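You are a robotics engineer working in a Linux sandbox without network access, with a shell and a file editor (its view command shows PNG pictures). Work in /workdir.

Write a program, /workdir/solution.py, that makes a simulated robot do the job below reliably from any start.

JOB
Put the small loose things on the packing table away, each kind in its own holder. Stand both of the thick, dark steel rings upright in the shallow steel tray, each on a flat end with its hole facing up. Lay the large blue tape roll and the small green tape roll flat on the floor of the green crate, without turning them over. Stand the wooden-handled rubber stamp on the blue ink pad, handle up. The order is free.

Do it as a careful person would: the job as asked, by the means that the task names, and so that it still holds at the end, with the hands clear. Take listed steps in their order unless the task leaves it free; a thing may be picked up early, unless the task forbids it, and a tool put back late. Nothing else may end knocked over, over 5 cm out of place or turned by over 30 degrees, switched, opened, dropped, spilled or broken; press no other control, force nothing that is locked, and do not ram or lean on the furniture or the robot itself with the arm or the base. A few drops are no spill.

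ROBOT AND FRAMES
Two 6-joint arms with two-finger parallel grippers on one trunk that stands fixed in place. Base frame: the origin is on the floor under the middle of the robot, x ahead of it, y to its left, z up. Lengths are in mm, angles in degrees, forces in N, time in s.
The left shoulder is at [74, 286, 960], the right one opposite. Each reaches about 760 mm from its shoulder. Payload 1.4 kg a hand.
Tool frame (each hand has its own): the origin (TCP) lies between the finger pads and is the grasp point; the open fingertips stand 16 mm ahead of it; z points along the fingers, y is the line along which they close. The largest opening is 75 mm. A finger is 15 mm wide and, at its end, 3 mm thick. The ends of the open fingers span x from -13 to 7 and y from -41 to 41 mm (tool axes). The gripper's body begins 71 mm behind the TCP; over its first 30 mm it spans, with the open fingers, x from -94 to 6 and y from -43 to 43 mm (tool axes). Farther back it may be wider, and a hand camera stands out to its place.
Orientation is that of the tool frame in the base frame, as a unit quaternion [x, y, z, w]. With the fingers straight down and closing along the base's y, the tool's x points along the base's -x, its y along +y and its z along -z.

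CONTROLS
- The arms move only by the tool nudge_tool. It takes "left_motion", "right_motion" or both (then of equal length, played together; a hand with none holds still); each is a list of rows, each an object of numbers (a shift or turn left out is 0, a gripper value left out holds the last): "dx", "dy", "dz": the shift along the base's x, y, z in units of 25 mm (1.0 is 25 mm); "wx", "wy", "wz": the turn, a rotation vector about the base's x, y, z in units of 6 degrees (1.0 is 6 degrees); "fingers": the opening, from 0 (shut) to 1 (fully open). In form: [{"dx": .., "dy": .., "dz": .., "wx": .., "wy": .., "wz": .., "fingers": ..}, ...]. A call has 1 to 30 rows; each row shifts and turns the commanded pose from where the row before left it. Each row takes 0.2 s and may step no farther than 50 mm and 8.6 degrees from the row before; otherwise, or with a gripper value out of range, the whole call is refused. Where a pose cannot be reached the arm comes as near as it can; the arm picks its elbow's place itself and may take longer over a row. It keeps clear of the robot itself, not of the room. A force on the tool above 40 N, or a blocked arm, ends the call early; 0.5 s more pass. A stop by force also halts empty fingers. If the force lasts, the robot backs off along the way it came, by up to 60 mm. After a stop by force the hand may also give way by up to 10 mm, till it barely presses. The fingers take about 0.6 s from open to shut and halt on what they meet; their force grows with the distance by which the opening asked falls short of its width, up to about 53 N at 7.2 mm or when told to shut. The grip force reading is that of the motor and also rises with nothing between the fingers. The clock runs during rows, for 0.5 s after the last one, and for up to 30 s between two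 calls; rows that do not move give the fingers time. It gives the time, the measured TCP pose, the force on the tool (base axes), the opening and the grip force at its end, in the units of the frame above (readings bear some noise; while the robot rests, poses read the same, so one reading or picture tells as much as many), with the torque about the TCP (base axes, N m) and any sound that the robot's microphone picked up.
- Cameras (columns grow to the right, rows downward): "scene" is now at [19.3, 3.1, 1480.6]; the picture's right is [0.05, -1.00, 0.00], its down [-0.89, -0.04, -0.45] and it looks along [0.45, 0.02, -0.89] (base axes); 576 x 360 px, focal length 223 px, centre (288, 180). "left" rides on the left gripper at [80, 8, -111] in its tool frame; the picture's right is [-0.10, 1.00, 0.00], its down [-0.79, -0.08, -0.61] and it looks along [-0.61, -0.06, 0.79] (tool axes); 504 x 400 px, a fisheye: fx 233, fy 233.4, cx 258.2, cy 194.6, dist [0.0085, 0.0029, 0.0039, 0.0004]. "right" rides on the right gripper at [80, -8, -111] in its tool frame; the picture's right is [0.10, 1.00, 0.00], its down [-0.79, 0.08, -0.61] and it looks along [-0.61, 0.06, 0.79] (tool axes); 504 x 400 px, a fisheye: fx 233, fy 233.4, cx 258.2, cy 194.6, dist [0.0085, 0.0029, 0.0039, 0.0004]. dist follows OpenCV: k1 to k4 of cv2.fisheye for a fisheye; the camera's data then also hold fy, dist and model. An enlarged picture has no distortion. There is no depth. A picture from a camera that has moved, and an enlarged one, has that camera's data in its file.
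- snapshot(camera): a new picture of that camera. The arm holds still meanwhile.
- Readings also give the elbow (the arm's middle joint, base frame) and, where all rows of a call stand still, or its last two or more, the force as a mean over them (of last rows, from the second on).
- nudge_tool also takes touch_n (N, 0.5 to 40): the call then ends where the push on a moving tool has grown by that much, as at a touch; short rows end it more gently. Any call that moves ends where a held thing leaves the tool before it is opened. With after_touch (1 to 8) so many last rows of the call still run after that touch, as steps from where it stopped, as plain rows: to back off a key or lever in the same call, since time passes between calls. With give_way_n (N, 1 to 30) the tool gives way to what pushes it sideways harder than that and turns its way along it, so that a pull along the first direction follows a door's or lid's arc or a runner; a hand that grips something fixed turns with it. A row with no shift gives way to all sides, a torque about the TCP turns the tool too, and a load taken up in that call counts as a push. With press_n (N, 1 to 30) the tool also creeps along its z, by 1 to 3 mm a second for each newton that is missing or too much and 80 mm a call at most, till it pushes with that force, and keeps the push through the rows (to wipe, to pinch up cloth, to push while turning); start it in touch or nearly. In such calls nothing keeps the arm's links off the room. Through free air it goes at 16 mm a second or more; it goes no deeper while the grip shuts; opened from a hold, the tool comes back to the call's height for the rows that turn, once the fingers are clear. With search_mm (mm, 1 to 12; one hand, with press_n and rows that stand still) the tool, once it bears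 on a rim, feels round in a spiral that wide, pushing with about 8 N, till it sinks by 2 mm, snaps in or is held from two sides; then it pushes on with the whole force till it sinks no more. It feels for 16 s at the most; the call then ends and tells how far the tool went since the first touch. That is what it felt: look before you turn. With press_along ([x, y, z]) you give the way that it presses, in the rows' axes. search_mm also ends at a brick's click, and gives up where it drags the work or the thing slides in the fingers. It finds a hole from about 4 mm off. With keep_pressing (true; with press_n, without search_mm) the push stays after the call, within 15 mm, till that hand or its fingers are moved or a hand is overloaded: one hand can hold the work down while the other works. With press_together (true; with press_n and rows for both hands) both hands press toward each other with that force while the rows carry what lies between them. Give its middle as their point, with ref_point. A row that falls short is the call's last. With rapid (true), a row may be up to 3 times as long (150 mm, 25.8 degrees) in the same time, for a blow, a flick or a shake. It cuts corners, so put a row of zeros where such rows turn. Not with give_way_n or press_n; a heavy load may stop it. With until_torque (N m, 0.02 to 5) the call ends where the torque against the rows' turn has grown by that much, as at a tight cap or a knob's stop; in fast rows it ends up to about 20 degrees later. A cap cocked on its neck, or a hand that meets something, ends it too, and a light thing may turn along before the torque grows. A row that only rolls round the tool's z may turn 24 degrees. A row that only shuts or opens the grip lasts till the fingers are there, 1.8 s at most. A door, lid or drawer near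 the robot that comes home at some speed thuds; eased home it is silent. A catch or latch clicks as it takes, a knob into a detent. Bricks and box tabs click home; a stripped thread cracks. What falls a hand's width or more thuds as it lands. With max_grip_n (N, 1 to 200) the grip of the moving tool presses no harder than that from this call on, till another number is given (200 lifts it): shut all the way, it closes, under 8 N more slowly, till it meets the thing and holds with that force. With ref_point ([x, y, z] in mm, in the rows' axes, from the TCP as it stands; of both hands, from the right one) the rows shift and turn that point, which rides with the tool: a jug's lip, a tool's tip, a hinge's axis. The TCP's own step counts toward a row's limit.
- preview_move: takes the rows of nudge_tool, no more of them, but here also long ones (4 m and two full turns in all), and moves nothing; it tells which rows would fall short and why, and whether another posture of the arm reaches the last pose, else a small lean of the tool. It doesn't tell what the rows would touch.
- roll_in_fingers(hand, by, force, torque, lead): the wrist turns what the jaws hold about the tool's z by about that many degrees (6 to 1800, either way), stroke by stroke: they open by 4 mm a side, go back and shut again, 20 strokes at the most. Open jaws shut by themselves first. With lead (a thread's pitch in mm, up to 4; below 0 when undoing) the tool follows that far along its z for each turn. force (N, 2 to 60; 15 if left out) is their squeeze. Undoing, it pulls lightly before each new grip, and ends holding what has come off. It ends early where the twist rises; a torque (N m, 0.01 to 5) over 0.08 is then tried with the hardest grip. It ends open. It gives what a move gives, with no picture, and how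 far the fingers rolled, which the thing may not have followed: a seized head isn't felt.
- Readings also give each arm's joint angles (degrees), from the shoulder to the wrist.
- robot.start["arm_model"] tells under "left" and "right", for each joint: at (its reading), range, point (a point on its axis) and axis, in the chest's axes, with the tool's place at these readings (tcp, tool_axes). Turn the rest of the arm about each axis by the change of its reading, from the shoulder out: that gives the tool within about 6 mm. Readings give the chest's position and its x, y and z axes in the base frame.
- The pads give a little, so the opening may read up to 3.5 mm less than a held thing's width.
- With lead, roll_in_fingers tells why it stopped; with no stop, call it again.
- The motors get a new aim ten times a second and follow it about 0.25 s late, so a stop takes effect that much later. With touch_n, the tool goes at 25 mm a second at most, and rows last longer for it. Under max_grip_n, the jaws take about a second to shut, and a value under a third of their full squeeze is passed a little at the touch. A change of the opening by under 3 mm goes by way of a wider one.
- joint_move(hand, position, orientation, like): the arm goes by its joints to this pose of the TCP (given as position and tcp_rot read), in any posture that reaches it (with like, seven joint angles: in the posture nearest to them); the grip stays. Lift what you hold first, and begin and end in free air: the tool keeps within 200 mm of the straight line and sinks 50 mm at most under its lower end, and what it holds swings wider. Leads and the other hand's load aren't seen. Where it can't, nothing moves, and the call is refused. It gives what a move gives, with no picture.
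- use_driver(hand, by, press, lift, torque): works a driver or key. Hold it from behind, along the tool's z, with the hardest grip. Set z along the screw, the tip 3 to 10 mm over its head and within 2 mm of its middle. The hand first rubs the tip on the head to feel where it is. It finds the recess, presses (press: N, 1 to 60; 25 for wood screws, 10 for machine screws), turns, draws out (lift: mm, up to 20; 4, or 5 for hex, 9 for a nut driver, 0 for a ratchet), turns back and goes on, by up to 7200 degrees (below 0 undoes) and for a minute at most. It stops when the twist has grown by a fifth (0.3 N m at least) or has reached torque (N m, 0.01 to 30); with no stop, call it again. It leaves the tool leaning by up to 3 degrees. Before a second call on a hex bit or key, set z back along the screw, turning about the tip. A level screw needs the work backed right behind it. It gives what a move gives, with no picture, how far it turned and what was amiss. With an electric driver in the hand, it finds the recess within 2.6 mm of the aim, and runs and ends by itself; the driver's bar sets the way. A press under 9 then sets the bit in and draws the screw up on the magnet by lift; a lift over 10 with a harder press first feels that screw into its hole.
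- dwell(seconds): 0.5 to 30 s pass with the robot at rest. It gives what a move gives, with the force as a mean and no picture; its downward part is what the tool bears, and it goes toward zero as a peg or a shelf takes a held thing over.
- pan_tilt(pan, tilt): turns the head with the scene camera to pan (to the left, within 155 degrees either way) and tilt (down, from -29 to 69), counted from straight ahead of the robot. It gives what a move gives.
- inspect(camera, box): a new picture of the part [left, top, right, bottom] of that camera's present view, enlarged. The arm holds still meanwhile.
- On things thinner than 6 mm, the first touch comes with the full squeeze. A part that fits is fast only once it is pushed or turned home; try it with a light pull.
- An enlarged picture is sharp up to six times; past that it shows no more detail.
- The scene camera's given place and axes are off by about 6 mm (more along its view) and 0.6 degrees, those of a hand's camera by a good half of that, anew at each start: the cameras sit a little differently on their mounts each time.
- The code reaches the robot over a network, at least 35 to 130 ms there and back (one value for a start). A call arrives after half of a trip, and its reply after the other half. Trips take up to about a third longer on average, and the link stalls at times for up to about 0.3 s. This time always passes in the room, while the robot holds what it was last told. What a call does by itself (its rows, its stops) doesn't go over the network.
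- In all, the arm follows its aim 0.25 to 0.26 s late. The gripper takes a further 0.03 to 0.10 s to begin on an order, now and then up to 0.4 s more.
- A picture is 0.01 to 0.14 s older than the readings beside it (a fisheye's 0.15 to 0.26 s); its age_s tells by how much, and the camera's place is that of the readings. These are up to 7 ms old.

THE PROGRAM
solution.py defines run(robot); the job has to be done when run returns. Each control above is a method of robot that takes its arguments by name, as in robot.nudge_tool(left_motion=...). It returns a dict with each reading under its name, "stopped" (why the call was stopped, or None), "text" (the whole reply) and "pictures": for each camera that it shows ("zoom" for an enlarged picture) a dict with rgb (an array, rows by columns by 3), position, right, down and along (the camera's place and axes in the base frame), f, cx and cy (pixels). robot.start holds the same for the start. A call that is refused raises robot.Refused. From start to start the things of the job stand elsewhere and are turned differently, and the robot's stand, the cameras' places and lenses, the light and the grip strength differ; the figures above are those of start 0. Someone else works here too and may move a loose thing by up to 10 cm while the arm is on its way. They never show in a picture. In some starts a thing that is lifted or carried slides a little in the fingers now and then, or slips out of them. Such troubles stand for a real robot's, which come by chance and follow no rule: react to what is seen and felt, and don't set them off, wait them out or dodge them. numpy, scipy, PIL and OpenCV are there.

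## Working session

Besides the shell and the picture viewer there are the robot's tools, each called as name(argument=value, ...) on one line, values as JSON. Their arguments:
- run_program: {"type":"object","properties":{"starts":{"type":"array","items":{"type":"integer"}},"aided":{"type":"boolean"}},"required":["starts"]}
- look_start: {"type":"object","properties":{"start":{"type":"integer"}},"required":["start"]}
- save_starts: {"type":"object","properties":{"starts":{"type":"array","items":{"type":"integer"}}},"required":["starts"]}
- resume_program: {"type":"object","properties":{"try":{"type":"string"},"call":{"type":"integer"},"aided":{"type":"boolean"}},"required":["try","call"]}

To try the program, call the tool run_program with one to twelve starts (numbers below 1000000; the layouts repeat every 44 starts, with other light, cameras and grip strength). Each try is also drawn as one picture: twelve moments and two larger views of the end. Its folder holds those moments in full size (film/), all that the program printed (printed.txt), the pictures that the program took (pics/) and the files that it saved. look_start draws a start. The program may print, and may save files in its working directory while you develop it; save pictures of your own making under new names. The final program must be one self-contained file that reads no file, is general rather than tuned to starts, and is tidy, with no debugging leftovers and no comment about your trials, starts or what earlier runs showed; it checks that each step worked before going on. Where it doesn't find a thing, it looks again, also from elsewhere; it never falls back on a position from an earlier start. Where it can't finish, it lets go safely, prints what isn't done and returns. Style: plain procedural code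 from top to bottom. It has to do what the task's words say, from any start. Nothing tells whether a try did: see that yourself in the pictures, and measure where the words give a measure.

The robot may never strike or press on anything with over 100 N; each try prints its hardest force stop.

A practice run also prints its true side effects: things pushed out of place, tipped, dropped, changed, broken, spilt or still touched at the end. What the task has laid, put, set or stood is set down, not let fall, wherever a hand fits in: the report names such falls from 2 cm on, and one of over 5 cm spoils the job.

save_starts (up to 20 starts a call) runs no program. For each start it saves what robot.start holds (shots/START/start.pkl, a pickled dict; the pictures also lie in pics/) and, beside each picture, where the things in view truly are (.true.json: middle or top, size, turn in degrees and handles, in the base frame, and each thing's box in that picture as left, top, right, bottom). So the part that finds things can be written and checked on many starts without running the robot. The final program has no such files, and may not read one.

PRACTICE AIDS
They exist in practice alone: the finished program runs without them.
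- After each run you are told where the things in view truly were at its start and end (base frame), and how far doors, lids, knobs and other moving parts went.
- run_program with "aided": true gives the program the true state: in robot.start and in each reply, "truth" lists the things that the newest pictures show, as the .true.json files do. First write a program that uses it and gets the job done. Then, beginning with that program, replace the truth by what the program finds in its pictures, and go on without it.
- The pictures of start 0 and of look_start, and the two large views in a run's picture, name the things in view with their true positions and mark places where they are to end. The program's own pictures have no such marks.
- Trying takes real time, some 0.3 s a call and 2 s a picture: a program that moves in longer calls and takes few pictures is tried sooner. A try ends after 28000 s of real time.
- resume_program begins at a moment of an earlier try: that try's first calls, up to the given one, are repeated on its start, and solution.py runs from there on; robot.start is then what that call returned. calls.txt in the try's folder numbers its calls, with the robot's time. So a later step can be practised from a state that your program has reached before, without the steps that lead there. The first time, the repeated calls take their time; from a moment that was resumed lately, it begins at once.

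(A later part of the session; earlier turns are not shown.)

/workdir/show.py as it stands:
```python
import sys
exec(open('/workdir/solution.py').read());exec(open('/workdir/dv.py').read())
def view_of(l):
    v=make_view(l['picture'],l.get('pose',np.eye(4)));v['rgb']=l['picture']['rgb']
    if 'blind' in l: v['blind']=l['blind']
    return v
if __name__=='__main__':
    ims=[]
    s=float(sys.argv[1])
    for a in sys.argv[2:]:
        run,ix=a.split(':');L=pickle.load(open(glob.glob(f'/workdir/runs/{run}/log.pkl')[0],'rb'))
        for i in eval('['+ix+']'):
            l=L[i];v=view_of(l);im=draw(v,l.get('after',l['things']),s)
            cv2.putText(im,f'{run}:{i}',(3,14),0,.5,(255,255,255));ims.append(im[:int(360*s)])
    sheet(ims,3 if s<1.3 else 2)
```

```bash
cd /workdir && sed -n 1,420p solution.py
```

```text
"""Put the steel rings, the tape rolls and the rubber stamp away.

The head camera maps the table. Each hand picture is then matched to that map, which
corrects both the map and a running estimate of the arm's own errors. Grips and
set-downs are chosen by trying many hand poses against the reach and the obstacles.
Lengths are in mm, angles in degrees, and poses are 4 x 4 matrices.
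"""
import cv2
import numpy as np
from scipy.spatial.transform import Rotation

TABLE = 750.0

# Half length, half width, corner radius and height of each kind of thing.
SHAPES = {
    'bush': (24, 24, 24, 30),
    'blue': (56, 56, 56, 25),
    'green': (31, 31, 31, 19),
    'stamp': (31, 16, 3, 78),
    'pad': (55, 72, 2, 16),
    'tray': (100, 65, 7, 25),
    'crate': (150, 103, 16, 130),
}
NAMES = {'bush': 'steel ring', 'blue': 'blue tape roll', 'green': 'green tape roll',
         'stamp': 'rubber stamp', 'pad': 'ink pad', 'tray': 'steel tray', 'crate': 'crate'}
COUNTS = {'crate': 1, 'pad': 1, 'tray': 1, 'blue': 1, 'green': 1, 'stamp': 1, 'bush': 2}
TAPES = ('blue', 'green')
RINGS = ('bush',) + TAPES
HOLDERS = {'stamp': 'pad', 'bush': 'tray', 'blue': 'crate', 'green': 'crate'}
WALLS = {'tray': 4, 'crate': 18}
KNOB_HEIGHT, KNOB_RADIUS = 61.5, 15.5
# Middle (along y), half length, half width and height of each holder's floor.
FLOORS = {'pad': (-36, 50, 31, 14), 'tray': (0, 95, 60, 3), 'crate': (0, 132, 84, 9)}


class Setback(Exception):
    """A step did not work out, and the job has to be planned again."""


# ---------------------------------------------------------------- geometry

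def unit(vectors):
    return vectors / (np.linalg.norm(vectors, axis=-1, keepdims=True) + 1e-12)


def shift(x=0.0, y=0.0, z=0.0):
    place = np.stack(np.broadcast_arrays(x, y, z), -1)
    pose = np.tile(np.eye(4), place.shape[:-1] + (1, 1))
    pose[..., :3, 3] = place
    return pose


def spin(vectors):
    vectors = np.asarray(vectors, float)
    pose = np.tile(np.eye(4), vectors.shape[:-1] + (1, 1))
    turns = Rotation.from_rotvec(np.radians(vectors.reshape(-1, 3))).as_matrix()
    pose[..., :3, :3] = turns.reshape(vectors.shape + (3,))
    return pose


def turn(axis, angles):
    return spin(np.multiply.outer(angles, np.eye(3)['xyz'.index(axis)]))


def twist(change):
    """The pose for a shift and a rotation vector."""
    return shift(*change[:3]) @ spin(change[3:])


def untwist(pose):
    return np.r_[pose[:3, 3], np.degrees(Rotation.from_matrix(pose[:3, :3]).as_rotvec())]


def between(first, second):
    """The second pose as seen from the first."""
    return np.linalg.inv(first) @ second


def apply(pose, points):
    return points @ pose[..., :3, :3].swapaxes(-1, -2) + pose[..., None, :3, 3]


def localise(pose, points):
    return (points - pose[:3, 3]) @ pose[:3, :3]


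def distance(first, second):
    return np.linalg.norm(first[..., :3, 3] - second[..., :3, 3], axis=-1)


def bearing(vector):
    return np.degrees(np.arctan2(vector[..., 1], vector[..., 0]))


def heading(pose):
    return bearing(pose[..., 0])


def lean(pose):
    return np.degrees(np.arccos(np.clip(pose[2, 2], -1, 1)))


def grid(*axes):
    return np.stack(np.meshgrid(*axes, indexing='ij'), -1).reshape(-1, len(axes))


def circle(radius, z, count=48):
    angles = (np.arange(count) + 0.5) * 2 * np.pi / count
    return np.c_[radius * np.cos(angles), radius * np.sin(angles), np.full(count, z)]


def slab(half_length, half_width, radius, *heights):
    """Points round a rectangle with rounded corners, at each of the heights."""
    corners = np.vstack([circle(radius, z, 16) for z in heights])
    return corners + np.sign(corners) * [half_length - radius, half_width - radius, 0]


def footprint_gap(kind, points):
    """Level distance of points, given in a thing's frame, from its outline."""
    half_length, half_width, radius, _ = SHAPES[kind]
    x = abs(points[..., 0]) - half_length + radius
    y = abs(points[..., 1]) - half_width + radius
    return np.hypot(np.maximum(x, 0), np.maximum(y, 0)) + np.minimum(np.maximum(x, y), 0) - radius


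def surface_gap(thing, points):
    """Distance of points from a thing; tray and crate count as walls only."""
    points = localise(thing['pose'], points)
    side = footprint_gap(thing['kind'], points)
    if thing['kind'] in WALLS:
        side = np.maximum(side, -side - WALLS[thing['kind']])
    above = points[..., 2] - SHAPES[thing['kind']][3]
    return (np.hypot(np.maximum(side, 0), np.maximum(above, 0))
            + np.minimum(np.maximum(side, above), 0))


def floor_gap(holder, points):
    """How far points lie inside the edge of a holder's floor."""
    middle, half_length, half_width, _ = FLOORS[holder['kind']]
    points = localise(holder['pose'], points)
    return np.minimum(half_length - abs(points[..., 0]), half_width - abs(points[..., 1] - middle))


def rest_pose(kind, pose, things):
    """The pose made level, on the table or on the floor of the holder beneath it."""
    height = TABLE
    for holder in things:
        if kind in HOLDERS and holder['kind'] in FLOORS and floor_gap(holder, pose[:3, 3]) > 0:
            height = TABLE + FLOORS[holder['kind']][3]
    return shift(pose[0, 3], pose[1, 3], height) @ turn('z', heading(pose))


def lay_on_map(thing, things):
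    """Bring a thing to its rest pose, unless it has fallen and leans or lies on something."""
    rest = rest_pose(thing['kind'], thing['pose'], things)
    if not thing['fallen'] or (lean(thing['pose']) < 7 and distance(thing['pose'], rest) < 8):
        thing.update(pose=rest, fallen=False)


# ---------------------------------------------------------------- what things look like

BLUE, GREEN, LIME, WOOD, LIGHT = range(5)
CHANNELS = np.array([[-1.0, -1.0, 2.0], [-3.3, 3.3, 0.0], [1.0, 2.5, -3.5],
                     [2.8, 0.0, -2.8], [1.5, 1.5, 1.5]], np.float32)
COLOURS = {'blue': BLUE, 'pad': BLUE, 'green': GREEN, 'crate': GREEN, 'stamp': WOOD}
GOOD_MATCH = 0.45


def pierces(eye, points, half_length, half_width, bottom, top):
    """Whether the sight lines from the eye to the points pass through a box."""
    rays = np.where(abs(points - eye) < 1e-6, 1e-6, points - eye)
    low = ([-half_length, -half_width, bottom] - eye) / rays
    high = ([half_length, half_width, top] - eye) / rays
    enter, leave = np.minimum(low, high).max(-1), np.maximum(low, high).min(-1)
    return (enter < leave) & (leave > 0) & (enter < 1)


def crosses(eye, points, half_length, half_width, z):
    """Whether the sight lines through the points cross a level rectangle."""
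    descent = np.minimum(points[:, 2:] - eye[2], -1e-6)
    hits = eye + (points - eye) * (z - eye[2]) / descent
    return (abs(hits[:, :2]) < [half_length, half_width]).all(1)


def grazes(eye, points, z, radius):
    """Whether the sight lines through the points pass a ball on the thing's axis."""
    return np.linalg.norm(np.cross(unit(points - eye), [0, 0, z] - eye), axis=-1) < radius


def view_axes(eye, point):
    ahead = unit(point - eye)
    across = unit(np.cross([0.6, 0.8, 0.01], ahead))
    return np.array([across, np.cross(ahead, across), ahead])


def outline(points, eye, count, channel, sign, keep=None):
    """Edge points, their directions and their channel, round a convex body seen from eye.

    The sign tells whether the channel is higher (1) or lower (-1) inside the outline.
    """
    seen = (points - eye) @ view_axes(eye, points.mean(0)).T
    flat = (1000 * seen[:, :2] / np.maximum(seen[:, 2:], 1)).astype(np.float32)
    hull = cv2.convexHull(flat, returnPoints=False)[:, 0]
    loop = points[np.r_[hull, hull[0]]]
    length = np.r_[0, np.cumsum(np.linalg.norm(np.diff(loop, axis=0), axis=1))]
    stops = np.add.outer([0, -0.3, 0.3], (np.arange(count) + 0.5) / count * length[-1])
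    here, behind, ahead = np.stack([np.interp(stops, length, axis) for axis in loop.T], -1)
    kept = np.ones(count, bool) if keep is None else keep(here)
    return here[kept], sign * unit(ahead - behind)[kept], np.full(kept.sum(), channel)


def bush_edges(eye):
    top = circle(24, 30)
    return [outline(circle(13.7, 30), eye, 32, LIGHT, -1),
            outline(top, eye, 24, LIGHT, 1,
                    lambda p: ((eye - p) * p)[:, :2].sum(1) > 2.4 * eye[2]),
            outline(np.vstack([top, circle(24, 0)]), eye, 24, LIGHT, -1,
                    lambda p: p[:, 2] < 27)]


def blue_edges(eye):
    return [outline(np.vstack([circle(56, 0), circle(56, 25)]), eye, 48, BLUE, 1),
            outline(circle(41.4, 25), eye, 40, BLUE, -1)]


def green_edges(eye):
    return [outline(np.vstack([circle(31, 0), circle(31, 19)]), eye, 40, LIME, 1),
            outline(circle(20.7, 19), eye, 32, GREEN, -1)]


def stamp_edges(eye):
    knob = np.array([0, 0, KNOB_HEIGHT])
    sine = min(KNOB_RADIUS / np.linalg.norm(knob - eye), 0.9)
    ball = knob + KNOB_RADIUS * circle(np.sqrt(1 - sine ** 2), -sine) @ view_axes(eye, knob)
    block = np.vstack([slab(30.6, 14.5, 3, 6.1, 16.3), slab(28.6, 12.5, 3, 18.3)])

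    def free_of_neck(points):
        return ~np.any([grazes(eye, points, z, 10) for z in (25, 33, 42)], 0)

    def free_of_handle(points):
        return free_of_neck(points) & ~grazes(eye, points, knob[2], 19)

    return [outline(ball, eye, 32, WOOD, 1,
                    lambda p: free_of_neck(p) & ~pierces(eye, 3 * p - 2 * eye, 33, 18, 0, 23)),
            outline(block, eye, 48, WOOD, 1, lambda p: free_of_handle(p) & (p[:, 2] > 7)),
            outline(block, eye, 48, LIGHT, 1, lambda p: free_of_handle(p) & (p[:, 2] <= 7))]


def pad_edges(eye):
    felt = np.array([0, FLOORS['pad'][0], 0])
    return [outline(slab(50.5, 31.4, 1, 13.6) + felt, eye, 56, BLUE, 1,
                    lambda p: crosses(eye - felt, p - felt, 53.5, 34.5, 16)),
            outline(slab(55, 72, 2, 0, 8), eye, 32, LIGHT, -1, lambda p: p[:, 1] > 5)]


def tray_edges(eye):
    return [outline(slab(99, 64, 7, 0, 25), eye, 72, LIGHT, -1),
            outline(slab(96, 62, 5, 5), eye, 60, LIGHT, 1,
                    lambda p: crosses(eye, p, 97, 62, 25)),
            outline(slab(99, 64, 6, 23), eye, 60, LIGHT, 1,
                    lambda p: crosses(eye, p, 92, 57, 3))]


def crate_edges(eye):
    outside = eye[2] > 160 or footprint_gap('crate', eye) > 30
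    return [outline(slab(150, 102.7, 16, 116.5, 128.4), eye, 110, GREEN, 1,
                    lambda p: outside & ~pierces(eye, 5 * p - 4 * eye, 147, 100, 0, 110)),
            outline(slab(142.5, 95.2, 14, 1.8, 8), eye, 110, GREEN, 1,
                    lambda p: outside & ~pierces(eye, 5 * p - 4 * eye, 152, 105, 20, 132)),
            outline(slab(133.7, 84.5, 8, 128.3), eye, 70, LIGHT, -1,
                    lambda p: (eye[2] > 170) & crosses(eye, p, 133, 85, 113))]


def finger_edges(eye):
    """The outline of the wide open fingers, in the tool frame."""
    inner = np.array([[-8, 37.5, 12], [-18, 37.5, 0], [-25.5, 37.5, -12], [-33, 37.5, -24]])
    outer = np.array([[7, 56.7, -40], [7, 49.9, -24], [7, 44.4, -10], [7, 42.3, 2], [7, 40.3, 13]])
    parts = []
    for side in (1, -1):
        for line in (inner, outer):
            stops = np.linspace(0, len(line) - 1, 16)
            points = np.stack([np.interp(stops, range(len(line)), axis) for axis in line.T], -1)
            points[:, 1] *= side
            parts.append((points, side * unit(np.gradient(points, axis=0)), np.full(16, LIGHT)))
    return parts


EDGES = {'bush': bush_edges, 'blue': blue_edges, 'green': green_edges, 'stamp': stamp_edges,
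         'pad': pad_edges, 'tray': tray_edges, 'crate': crate_edges, 'fingers': finger_edges}


def edges_of(kind, pose, eye):
    parts = EDGES[kind](localise(pose, eye))
    points, directions, channels = (np.concatenate(part) for part in zip(*parts))
    return apply(pose, points), directions @ pose[:3, :3].T, channels


def hides(thing, eye, points):
    eye, points = localise(thing['pose'], eye), localise(thing['pose'], points)
    half_length, half_width, radius, height = SHAPES[thing['kind']]
    if thing['kind'] in RINGS:
        return np.any([pierces(eye, points, a * radius, b * radius, 0, height)
                       for a, b in ((1, 0.45), (0.8, 0.8), (0.45, 1))], 0)
    if thing['kind'] == 'stamp':
        return (pierces(eye, points, half_length, half_width, 0, 19)
                | pierces(eye, points, 15, 15, 0, height))
    wall = WALLS.get(thing['kind'], 0)
    within = (footprint_gap(thing['kind'], points) < -wall) | (points[:, 2] > height)
    through = crosses(eye, points, half_length - wall, half_width - wall, min(height, eye[2]))
    return pierces(eye, points, half_length, half_width, 0, height) & ~(within & through)


# ---------------------------------------------------------------- measuring in pictures

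def make_view(picture, pose):
    rgb = cv2.GaussianBlur(picture['rgb'].astype(np.float32), (0, 0), 0.7)
    brightness = cv2.GaussianBlur(rgb.mean(2), (0, 0), 14) + 10
    return {'maps': np.ascontiguousarray((rgb @ CHANNELS.T).transpose(2, 0, 1) / brightness),
            'blind': np.zeros(brightness.shape, np.uint8),
            'pose': pose,
            'focal': np.array([picture['f'], picture.get('fy', picture['f'])]),
            'centre': np.array([picture['cx'], picture['cy']]) - 0.5,
            'fisheye': picture.get('dist')}


def pixels(view, points):
    """Where points, given in the camera's frame, appear in the picture."""
    if view['fisheye'] is None:
        scale = 1 / np.maximum(points[..., 2], 1e-3)
    else:
        radius = np.hypot(points[..., 0], points[..., 1]) + 1e-9
        angle = np.arctan2(radius, points[..., 2])
        scale = angle * np.polyval(np.r_[view['fisheye'][::-1], 1], angle ** 2) / radius
    return view['centre'] + view['focal'] * points[..., :2] * scale[..., None]


def project(view, points):
    return pixels(view, localise(view['pose'], points))


def edge_normals(view, points, directions):
    spots = project(view, points)
    along = unit(project(view, points + directions) - spots)
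    return spots, np.c_[-along[:, 1], along[:, 0]]


def sample(maps, channels, spots):
    _, height, width = maps.shape
    x = np.clip(spots[..., 0], 0, width - 1).astype(np.float32)
    y = (np.clip(spots[..., 1], 0, height - 1) + channels * height).astype(np.float32)
    return cv2.remap(maps.reshape(-1, width), x, y, cv2.INTER_LINEAR)


def in_sight(view, spots):
    height, width = view['blind'].shape
    x = np.clip(spots[..., 0], 0, width - 1).astype(int)
    y = np.clip(spots[..., 1], 0, height - 1).astype(int)
    return (x > 2) & (x < width - 3) & (y > 2) & (y < height - 3) & (view['blind'][y, x] == 0)


def contrast(view, channels, spots, normals, width):
    """How well the picture shows edges within width pixels of the spots."""
    step = (sample(view['maps'], channels, spots + width * normals)
            - sample(view['maps'], channels, spots - width * normals))
    return np.clip(step, -0.5, 1) * in_sight(view, spots)


def visible_edges(view, things, others):
    """The edges that should show, the index of the thing of each, and each thing's share."""
    eye = view['pose'][:3, 3]
    parts, shares = [(np.zeros((0, 3)), np.zeros((0, 3)), np.zeros(0, int), np.zeros(0, int))], []
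    for index, thing in enumerate(things):
        points, directions, channels = edges_of(thing['kind'], thing['pose'], eye)
        shows = in_sight(view, project(view, points))
        for other in things + others:
            if other is not thing and shows.any():
                shows &= ~hides(other, eye, points)
        owners = np.full(shows.sum(), index)
        parts.append((points[shows], directions[shows], channels[shows], owners))
        shares.append(shows.sum() / max(len(shows), 1))
    return [np.concatenate(part) for part in zip(*parts)] + [shares]


def nearest_edges(view, channels, spots, normals, reach):
    """Offset along the normal and strength of the best edge within reach of each spot."""
    steps = np.arange(-reach - 1.5, reach + 1.6, 0.5)
    lines = spots[:, None] + steps[:, None] * normals[:, None]
    profile = sample(view['maps'], channels[:, None], lines)
    slope, steps = profile[:, 4:] - profile[:, :-4], steps[2:-2]
    best = np.clip((slope * (1 - 0.3 * (steps / reach) ** 2)).argmax(1), 1, len(steps) - 2)
    before, peak, after = (slope[np.arange(len(best)), best + k] for k in (-1, 0, 1))
    fraction = (before - after) / np.minimum(2 * (before - 2 * peak + after), -1e-6)
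    return steps[best] + 0.5 * np.clip(fraction, -1, 1), peak


def spread(*deviations):
    return np.diag(np.square(np.array(deviations, float)))


FIXED = spread(*[0.001] * 6)
STANDING = spread(3, 3, 0.3, 0.1, 0.1, 2)
FALLEN = spread(4, 4, 4, 5, 5, 1)
ROUGHLY_PLACED = spread(10, 10, 0.3, 0.1, 0.1, 8)
ANYWHERE = spread(80, 80, 0.3, 0.1, 0.1, 8)
ROUGHLY_FALLEN = spread(12, 12, 12, 15, 15, 1)


def map_doubts(things):
    return [FALLEN if thing['fallen'] else STANDING for thing in things]


def fit(view, camera_doubt, things, doubts, others=(), start=None):
    """Move the camera and the things, within their covariances, onto the picture's edges.

    Gives the camera's change and what doubt remains of it, and copies of the things with
    their new poses, the share of their edges in sight and the share of those that match.
    """
    camera, poses = view['pose'], [thing['pose'] for thing in things]
    view, things = dict(view), [dict(thing) for thing in things]
    prior = np.zeros((6 + 6 * len(things),) * 2)
```

run_program(starts=[243509,244449,421482,456612,291155,781876,906551,299644,266303,288258,556951,435201], aided=false)

```text
start 243509: the program ran to its end; ended at 412 s after 194 calls; force stops 0; side effects: none; picture: runs/045_start243509/film.png
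truly, at the start (base frame, mm): steel bush middle [320.0, -310.0, 765.0], turned 83.0 degrees; steel tray top [609.0, -315.0, 753.0], turned 117.0 degrees; steel bush middle [317.0, -174.0, 765.0], turned -98.0 degrees; masking tape middle [358.0, 18.0, 762.0], turned 78.0 degrees; bright green crate top [643.0, -7.0, 759.0], turned -38.0 degrees; insulating tape middle [373.0, 226.0, 759.0], turned -75.0 degrees; rubber stamp middle [425.0, 320.0, 789.0], turned 114.0 degrees; ink pad top [575.0, 270.0, 764.0], turned -48.0 degrees; ink pad middle [602.0, 294.0, 758.0], turned -48.0 degrees; bright green crate middle [643.0, -7.0, 815.0], turned -38.0 degrees; steel tray middle [609.0, -315.0, 762.0], turned 117.0 degrees
truly, at the end (base frame, mm): steel bush middle [591.0, -270.0, 769.0], turned 24.0 degrees; steel tray top [609.0, -315.0, 753.0], turned 117.0 degrees; steel bush middle [621.0, -340.0, 769.0], turned -11.0 degrees; masking tape middle [680.0, -42.0, 771.0], turned 66.0 degrees; bright green crate top [637.0, -12.0, 759.0], turned -39.0 degrees; insulating tape middle [568.0, 44.0, 768.0], turned -159.0 degrees; rubber stamp middle [575.0, 269.0, 803.0], turned 132.0 degrees; ink pad top [575.0, 270.0, 764.0], turned -48.0 degrees
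Everything is put away.

start 244449: the program ran to its end; ended at 260 s after 134 calls; force stops 0; side effects: none; picture: runs/045_start244449/film.png
truly, at the start (base frame, mm): steel bush middle [338.0, -393.0, 765.0], turned 81.0 degrees; steel tray top [480.0, -372.0, 753.0], turned -180.0 degrees; steel bush middle [326.0, -299.0, 765.0], turned 30.0 degrees; masking tape middle [352.0, -140.0, 762.0], turned 180.0 degrees; bright green crate top [595.0, -176.0, 759.0], turned 174.0 degrees; insulating tape middle [282.0, -18.0, 759.0], turned -134.0 degrees; rubber stamp middle [334.0, 138.0, 789.0], turned -31.0 degrees; ink pad top [534.0, 224.0, 764.0], turned 28.0 degrees; steel tray middle [480.0, -372.0, 762.0], turned -180.0 degrees; bright green crate middle [595.0, -176.0, 815.0], turned 174.0 degrees; ink pad middle [517.0, 256.0, 758.0], turned 28.0 degrees
truly, at the end (base frame, mm): steel bush middle [526.0, -371.0, 769.0], turned 81.0 degrees; steel tray top [480.0, -372.0, 753.0], turned -180.0 degrees; steel bush middle [460.0, -373.0, 769.0], turned 23.0 degrees; masking tape middle [649.0, -170.0, 771.0], turned 175.0 degrees; bright green crate top [595.0, -183.0, 759.0], turned 174.0 degrees; rubber stamp middle [530.0, 222.0, 803.0], turned 28.0 degrees; ink pad top [534.0, 224.0, 764.0], turned 28.0 degrees
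Everything is put away.

start 421482: the program ran to its end; ended at 392 s after 187 calls; force stops 0; side effects: none; picture: runs/045_start421482/film.png
truly, at the start (base frame, mm): steel bush middle [420.0, -372.0, 765.0], turned 121.0 degrees; steel tray top [657.0, -285.0, 753.0], turned 19.0 degrees; steel bush middle [317.0, -194.0, 765.0], turned -83.0 degrees; masking tape middle [380.0, -31.0, 762.0], turned 164.0 degrees; bright green crate top [649.0, -12.0, 759.0], turned 161.0 degrees; insulating tape middle [364.0, 93.0, 759.0], turned -13.0 degrees; rubber stamp middle [427.0, 260.0, 789.0], turned 5.0 degrees; ink pad top [609.0, 242.0, 764.0], turned -80.0 degrees; bright green crate middle [649.0, -12.0, 815.0], turned 161.0 degrees; steel tray middle [657.0, -285.0, 762.0], turned 19.0 degrees; ink pad middle [645.0, 248.0, 758.0], turned -80.0 degrees
truly, at the end (base frame, mm): steel bush middle [613.0, -300.0, 769.0], turned 150.0 degrees; steel tray top [657.0, -285.0, 753.0], turned 19.0 degrees; steel bush middle [683.0, -276.0, 769.0], turned -150.0 degrees; masking tape middle [690.0, -34.0, 771.0], turned -76.0 degrees; bright green crate top [645.0, -14.0, 759.0], turned 161.0 degrees; insulating tape middle [586.0, 9.0, 768.0], turned 158.0 degrees; rubber stamp middle [609.0, 241.0, 803.0], turned -81.0 degrees; ink pad top [609.0, 242.0, 764.0], turned -80.0 degrees
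Everything is put away.

start 456612: the program ran to its end; ended at 334 s after 154 calls; force stops 0; side effects: none; picture: runs/045_start456612/film.png
truly, at the start (base frame, mm): steel bush middle [445.0, -128.0, 765.0], turned -54.0 degrees; steel tray top [601.0, -180.0, 753.0], turned -82.0 degrees; steel bush middle [323.0, -119.0, 765.0], turned -95.0 degrees; masking tape middle [334.0, 114.0, 762.0], turned -5.0 degrees; bright green crate top [594.0, 53.0, 759.0], turned 1.0 degrees; insulating tape middle [335.0, 256.0, 759.0], turned -62.0 degrees; rubber stamp middle [307.0, 418.0, 789.0], turned 104.0 degrees; ink pad top [641.0, 315.0, 764.0], turned -161.0 degrees; steel tray middle [601.0, -180.0, 762.0], turned -82.0 degrees; bright green crate middle [594.0, 53.0, 815.0], turned 1.0 degrees; ink pad middle [652.0, 281.0, 758.0], turned -161.0 degrees
truly, at the end (base frame, mm): steel bush middle [615.0, -223.0, 769.0], turned -154.0 degrees; steel tray top [601.0, -180.0, 753.0], turned -82.0 degrees; steel bush middle [583.0, -152.0, 769.0], turned -107.0 degrees; masking tape middle [529.0, 34.0, 771.0], turned 7.0 degrees; bright green crate top [594.0, 53.0, 759.0], turned 1.0 degrees; insulating tape middle [638.0, 51.0, 768.0], turned -4.0 degrees; rubber stamp middle [645.0, 314.0, 803.0], turned 20.0 degrees; ink pad top [641.0, 315.0, 764.0], turned -161.0 degrees
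Everything is put away.

start 291155: the program ran to its end; ended at 400 s after 200 calls; force stops 0; side effects: none; picture: runs/045_start291155/film.png
truly, at the start (base frame, mm): steel bush middle [357.0, -347.0, 765.0], turned -135.0 degrees; steel tray top [529.0, -362.0, 753.0], turned -96.0 degrees; steel bush middle [329.0, -210.0, 765.0], turned -163.0 degrees; masking tape middle [358.0, -82.0, 762.0], turned 33.0 degrees; insulating tape middle [405.0, 76.0, 759.0], turned -171.0 degrees; rubber stamp middle [356.0, 153.0, 789.0], turned 147.0 degrees; ink pad top [466.0, 264.0, 764.0], turned 3.0 degrees; steel tray middle [529.0, -362.0, 762.0], turned -96.0 degrees; bright green crate middle [592.0, -62.0, 815.0], turned 104.0 degrees; ink pad middle [464.0, 300.0, 758.0], turned 3.0 degrees
truly, at the end (base frame, mm): steel bush middle [546.0, -334.0, 769.0], turned -130.0 degrees; steel tray top [529.0, -362.0, 753.0], turned -96.0 degrees; steel bush middle [524.0, -407.0, 769.0], turned 91.0 degrees; masking tape middle [572.0, -18.0, 771.0], turned -33.0 degrees; bright green crate top [582.0, -66.0, 759.0], turned 103.0 degrees; insulating tape middle [599.0, -134.0, 768.0], turned 103.0 degrees; rubber stamp middle [471.0, 265.0, 803.0], turned -177.0 degrees; ink pad top [466.0, 264.0, 764.0], turned 3.0 degrees
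Everything is put away.

start 781876: the program ran to its end; ended at 412 s after 191 calls; force stops 0; side effects: none; picture: runs/045_start781876/film.png
truly, at the start (base frame, mm): steel bush middle [397.0, -103.0, 765.0], turned 106.0 degrees; steel tray top [550.0, -210.0, 753.0], turned 0.0 degrees; steel bush middle [366.0, -18.0, 765.0], turned -176.0 degrees; masking tape middle [435.0, 89.0, 762.0], turned -167.0 degrees; bright green crate top [724.0, 85.0, 759.0], turned -174.0 degrees; insulating tape middle [415.0, 216.0, 759.0], turned 12.0 degrees; rubber stamp middle [416.0, 340.0, 789.0], turned -89.0 degrees; ink pad top [549.0, 417.0, 764.0], turned -152.0 degrees; steel tray middle [550.0, -210.0, 762.0], turned 0.0 degrees; ink pad middle [566.0, 385.0, 758.0], turned -152.0 degrees
truly, at the end (base frame, mm): steel bush middle [600.0, -210.0, 769.0], turned 67.0 degrees; steel tray top [550.0, -210.0, 753.0], turned 0.0 degrees; steel bush middle [540.0, -210.0, 769.0], turned 143.0 degrees; masking tape middle [767.0, 82.0, 771.0], turned 57.0 degrees; bright green crate top [718.0, 79.0, 759.0], turned -175.0 degrees; rubber stamp middle [556.0, 419.0, 803.0], turned -152.0 degrees; ink pad top [549.0, 417.0, 764.0], turned -152.0 degrees
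Everything is put away.

start 906551: the program ran to its end; ended at 396 s after 182 calls; force stops 0; side effects: none; picture: runs/045_start906551/film.png
truly, at the start (base frame, mm): steel bush middle [455.0, -425.0, 765.0], turned 54.0 degrees; steel bush middle [467.0, -175.0, 765.0], turned 171.0 degrees; masking tape middle [376.0, -55.0, 762.0], turned 67.0 degrees; insulating tape middle [392.0, 102.0, 759.0], turned -57.0 degrees; rubber stamp middle [447.0, 227.0, 789.0], turned -97.0 degrees; ink pad top [661.0, 249.0, 764.0], turned 63.0 degrees; bright green crate middle [641.0, -50.0, 815.0], turned -90.0 degrees; steel tray middle [678.0, -310.0, 762.0], turned 163.0 degrees; ink pad middle [628.0, 266.0, 758.0], turned 63.0 degrees
truly, at the end (base frame, mm): steel bush middle [633.0, -295.0, 769.0], turned 61.0 degrees; steel tray top [678.0, -310.0, 753.0], turned 163.0 degrees; steel bush middle [692.0, -316.0, 769.0], turned 134.0 degrees; masking tape middle [617.0, -108.0, 771.0], turned 18.0 degrees; bright green crate top [634.0, -46.0, 759.0], turned -89.0 degrees; insulating tape middle [635.0, 24.0, 768.0], turned 4.0 degrees; rubber stamp middle [660.0, 250.0, 803.0], turned -117.0 degrees; ink pad top [661.0, 249.0, 764.0], turned 63.0 degrees
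Everything is put away.

start 299644: the program ran to its end; ended at 440 s after 211 calls; force stops 0; side effects: none; picture: runs/045_start299644/film.png
truly, at the start (base frame, mm): steel bush middle [508.0, -336.0, 765.0], turned 104.0 degrees; steel tray top [695.0, -373.0, 753.0], turned -102.0 degrees; steel bush middle [557.0, -178.0, 765.0], turned -170.0 degrees; masking tape middle [450.0, -18.0, 762.0], turned -71.0 degrees; bright green crate top [753.0, -117.0, 759.0], turned 2.0 degrees; insulating tape middle [423.0, 151.0, 759.0], turned -88.0 degrees; rubber stamp middle [566.0, 168.0, 789.0], turned 33.0 degrees
truly, at the end (base frame, mm): steel bush middle [673.0, -418.0, 769.0], turned 82.0 degrees; steel tray top [695.0, -373.0, 753.0], turned -102.0 degrees; steel bush middle [709.0, -346.0, 769.0], turned -172.0 degrees; masking tape middle [686.0, -95.0, 771.0], turned -86.0 degrees; bright green crate top [751.0, -111.0, 759.0], turned 3.0 degrees; insulating tape middle [795.0, -109.0, 768.0], turned -135.0 degrees; rubber stamp middle [778.0, 188.0, 803.0], turned 34.0 degrees; ink pad top [779.0, 187.0, 764.0], turned 34.0 degrees
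Everything is put away.

start 266303: the program ran to its end; ended at 457 s after 209 calls; force stops 0; side effects: none; picture: runs/045_start266303/film.png
truly, at the start (base frame, mm): steel bush middle [377.0, -389.0, 765.0], turned -91.0 degrees; steel tray top [619.0, -404.0, 753.0], turned -57.0 degrees; steel bush middle [392.0, -226.0, 765.0], turned -149.0 degrees; masking tape middle [335.0, -28.0, 762.0], turned -11.0 degrees; insulating tape middle [348.0, 125.0, 759.0], turned -120.0 degrees; rubber stamp middle [340.0, 229.0, 789.0], turned 66.0 degrees; ink pad top [607.0, 318.0, 764.0], turned 130.0 degrees; ink pad middle [579.0, 295.0, 758.0], turned 130.0 degrees; bright green crate middle [736.0, 3.0, 815.0], turned -81.0 degrees
truly, at the end (base frame, mm): steel bush middle [593.0, -366.0, 769.0], turned -124.0 degrees; steel tray top [619.0, -404.0, 753.0], turned -57.0 degrees; steel bush middle [644.0, -447.0, 769.0], turned -176.0 degrees; masking tape middle [725.0, 46.0, 771.0], turned -25.0 degrees; insulating tape middle [739.0, -73.0, 768.0], turned -173.0 degrees; rubber stamp middle [609.0, 318.0, 803.0], turned 130.0 degrees; ink pad top [607.0, 318.0, 764.0], turned 130.0 degrees
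Everything is put away.

start 288258: the program ran to its end; ended at 450 s after 214 calls; force stops 0; side effects: none; picture: runs/045_start288258/film.png
truly, at the start (base frame, mm): steel bush middle [463.0, -341.0, 765.0], turned -127.0 degrees; steel tray top [707.0, -376.0, 753.0], turned 107.0 degrees; steel bush middle [457.0, -224.0, 765.0], turned 124.0 degrees; masking tape middle [488.0, -76.0, 762.0], turned -161.0 degrees; bright green crate top [777.0, -107.0, 759.0], turned -178.0 degrees; insulating tape middle [558.0, 131.0, 759.0], turned -76.0 degrees; rubber stamp middle [549.0, 312.0, 789.0], turned 170.0 degrees
truly, at the end (base frame, mm): steel bush middle [686.0, -355.0, 769.0], turned -95.0 degrees; steel tray top [707.0, -376.0, 753.0], turned 107.0 degrees; steel bush middle [703.0, -425.0, 769.0], turned 121.0 degrees; masking tape middle [840.0, -78.0, 771.0], turned 156.0 degrees; bright green crate top [770.0, -104.0, 759.0], turned -177.0 degrees; rubber stamp middle [764.0, 200.0, 803.0], turned 140.0 degrees; ink pad top [764.0, 200.0, 764.0], turned -40.0 degrees
Everything is put away.

start 556951: the program ran to its end; ended at 295 s after 137 calls; force stops 0; side effects: none; picture: runs/045_start556951/film.png
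truly, at the start (base frame, mm): steel bush middle [324.0, -428.0, 765.0], turned 3.0 degrees; steel tray top [500.0, -426.0, 753.0], turned 6.0 degrees; steel bush middle [356.0, -251.0, 765.0], turned 9.0 degrees; masking tape middle [373.0, -147.0, 762.0], turned 4.0 degrees; insulating tape middle [415.0, -4.0, 759.0], turned -82.0 degrees; rubber stamp middle [401.0, 165.0, 789.0], turned 39.0 degrees; steel tray middle [500.0, -426.0, 762.0], turned 6.0 degrees; bright green crate middle [570.0, -119.0, 815.0], turned -90.0 degrees
truly, at the end (base frame, mm): steel bush middle [543.0, -420.0, 769.0], turned 39.0 degrees; steel tray top [500.0, -426.0, 753.0], turned 6.0 degrees; steel bush middle [473.0, -431.0, 769.0], turned -90.0 degrees; masking tape middle [568.0, -169.0, 771.0], turned -157.0 degrees; insulating tape middle [573.0, -50.0, 768.0], turned 17.0 degrees; rubber stamp middle [689.0, 197.0, 803.0], turned -29.0 degrees; ink pad top [682.0, 198.0, 764.0], turned 152.0 degrees; steel tray middle [500.0, -426.0, 762.0], turned 6.0 degrees
Everything is put away.

start 435201: the program ran to its end; ended at 470 s after 228 calls; force stops 0; side effects: none; picture: runs/045_start435201/film.png
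truly, at the start (base frame, mm): steel bush middle [582.0, 13.0, 765.0], turned -60.0 degrees; steel tray top [782.0, 127.0, 753.0], turned 22.0 degrees; steel bush middle [448.0, 37.0, 765.0], turned -25.0 degrees; masking tape middle [305.0, 190.0, 762.0], turned -65.0 degrees; insulating tape middle [350.0, 432.0, 759.0], turned -54.0 degrees; rubber stamp middle [257.0, 458.0, 789.0], turned 94.0 degrees; ink pad top [307.0, 604.0, 764.0], turned 25.0 degrees; ink pad middle [292.0, 637.0, 758.0], turned 25.0 degrees
truly, at the end (base frame, mm): steel bush middle [709.0, 108.0, 769.0], turned -20.0 degrees; steel tray top [756.0, 119.0, 753.0], turned 13.0 degrees; steel bush middle [788.0, 126.0, 769.0], turned -2.0 degrees; masking tape middle [692.0, 376.0, 771.0], turned 37.0 degrees; insulating tape middle [636.0, 478.0, 768.0], turned -167.0 degrees; rubber stamp middle [310.0, 604.0, 803.0], turned 25.0 degrees; ink pad top [307.0, 604.0, 764.0], turned 25.0 degrees; ink pad middle [292.0, 637.0, 758.0], turned 25.0 degrees
Everything is put away.
```

```bash
cd /workdir; cat tmp/green.py; ls runs/045_start244449 runs/045_start244449/film; ls runs/045_start244449/pics | tr '\n' ' '; cat runs/045_*/printed.txt | sort | uniq -c
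```

```text
import sys,pickle,glob,re
exec(open('show.py').read().split("if __name__")[0])
ims=[]
for run in sys.argv[1:]:
    L=pickle.load(open(f'runs/{run}/log.pkl','rb'));T=open(f'runs/{run}/trace.txt').read().splitlines()
    k=max(i for i,l in enumerate(T) if re.search(r' set (green|blue)',l));n=int(T[k-1].split()[2]) if ' look ' in T[k-1] else None
    im=np.ascontiguousarray(L[n]['picture']['rgb'][:300,60:440,::-1]);cv2.putText(im,run,(3,14),0,.5,(255,255,255));ims.append(im)
cv2.imwrite('tmp/g.png',np.hstack(ims))
runs/045_start244449:
calls.txt
film
film.png
pics
printed.txt
solution.py

runs/045_start244449/film:
00_0s.png
01_16s.png
02_40s.png
03_61s.png
04_77s.png
05_101s.png
06_115s.png
07_138s.png
08_165s.png
09_206s.png
10_230s.png
11_260s.png
000_left.json 000_left.png 000_right.json 000_right.png 000_scene.json 000_scene.png 005_right.json 005_right.png 012_left.json 012_left.png 016_zoom.json 016_zoom.png 017_zoom.json 017_zoom.png 020_zoom.json 020_zoom.png 021_zoom.json 021_zoom.png 025_left.json 025_left.png 027_left.json 027_left.png 030_left.json 030_left.png 035_left.json 035_left.png 038_left.json 038_left.png 050_left.json 050_left.png 054_right.json 054_right.png 057_right.json 057_right.png 059_right.json 059_right.png 064_right.json 064_right.png 068_right.json 068_right.png 077_right.json 077_right.png 081_right.json 081_right.png 084_right.json 084_right.png 086_right.json 086_right.png 091_right.json 091_right.png 095_right.json 095_right.png 105_right.json 105_right.png 108_right.json 108_right.png 111_right.json 111_right.png 114_right.json 114_right.png 119_right.json 119_right.png 122_right.json 122_right.png 128_right.json 128_right.png 133_right.json 133_right.png 135_right.json 135_right.png 138_right.json 138_right.png 143_right.json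 143_right.png 149_right.json 149_right.png 156_right.json 156_right.png 162_zoom.json 162_zoom.png 163_zoom.json 163_zoom.png      12 Everything is put away.
```

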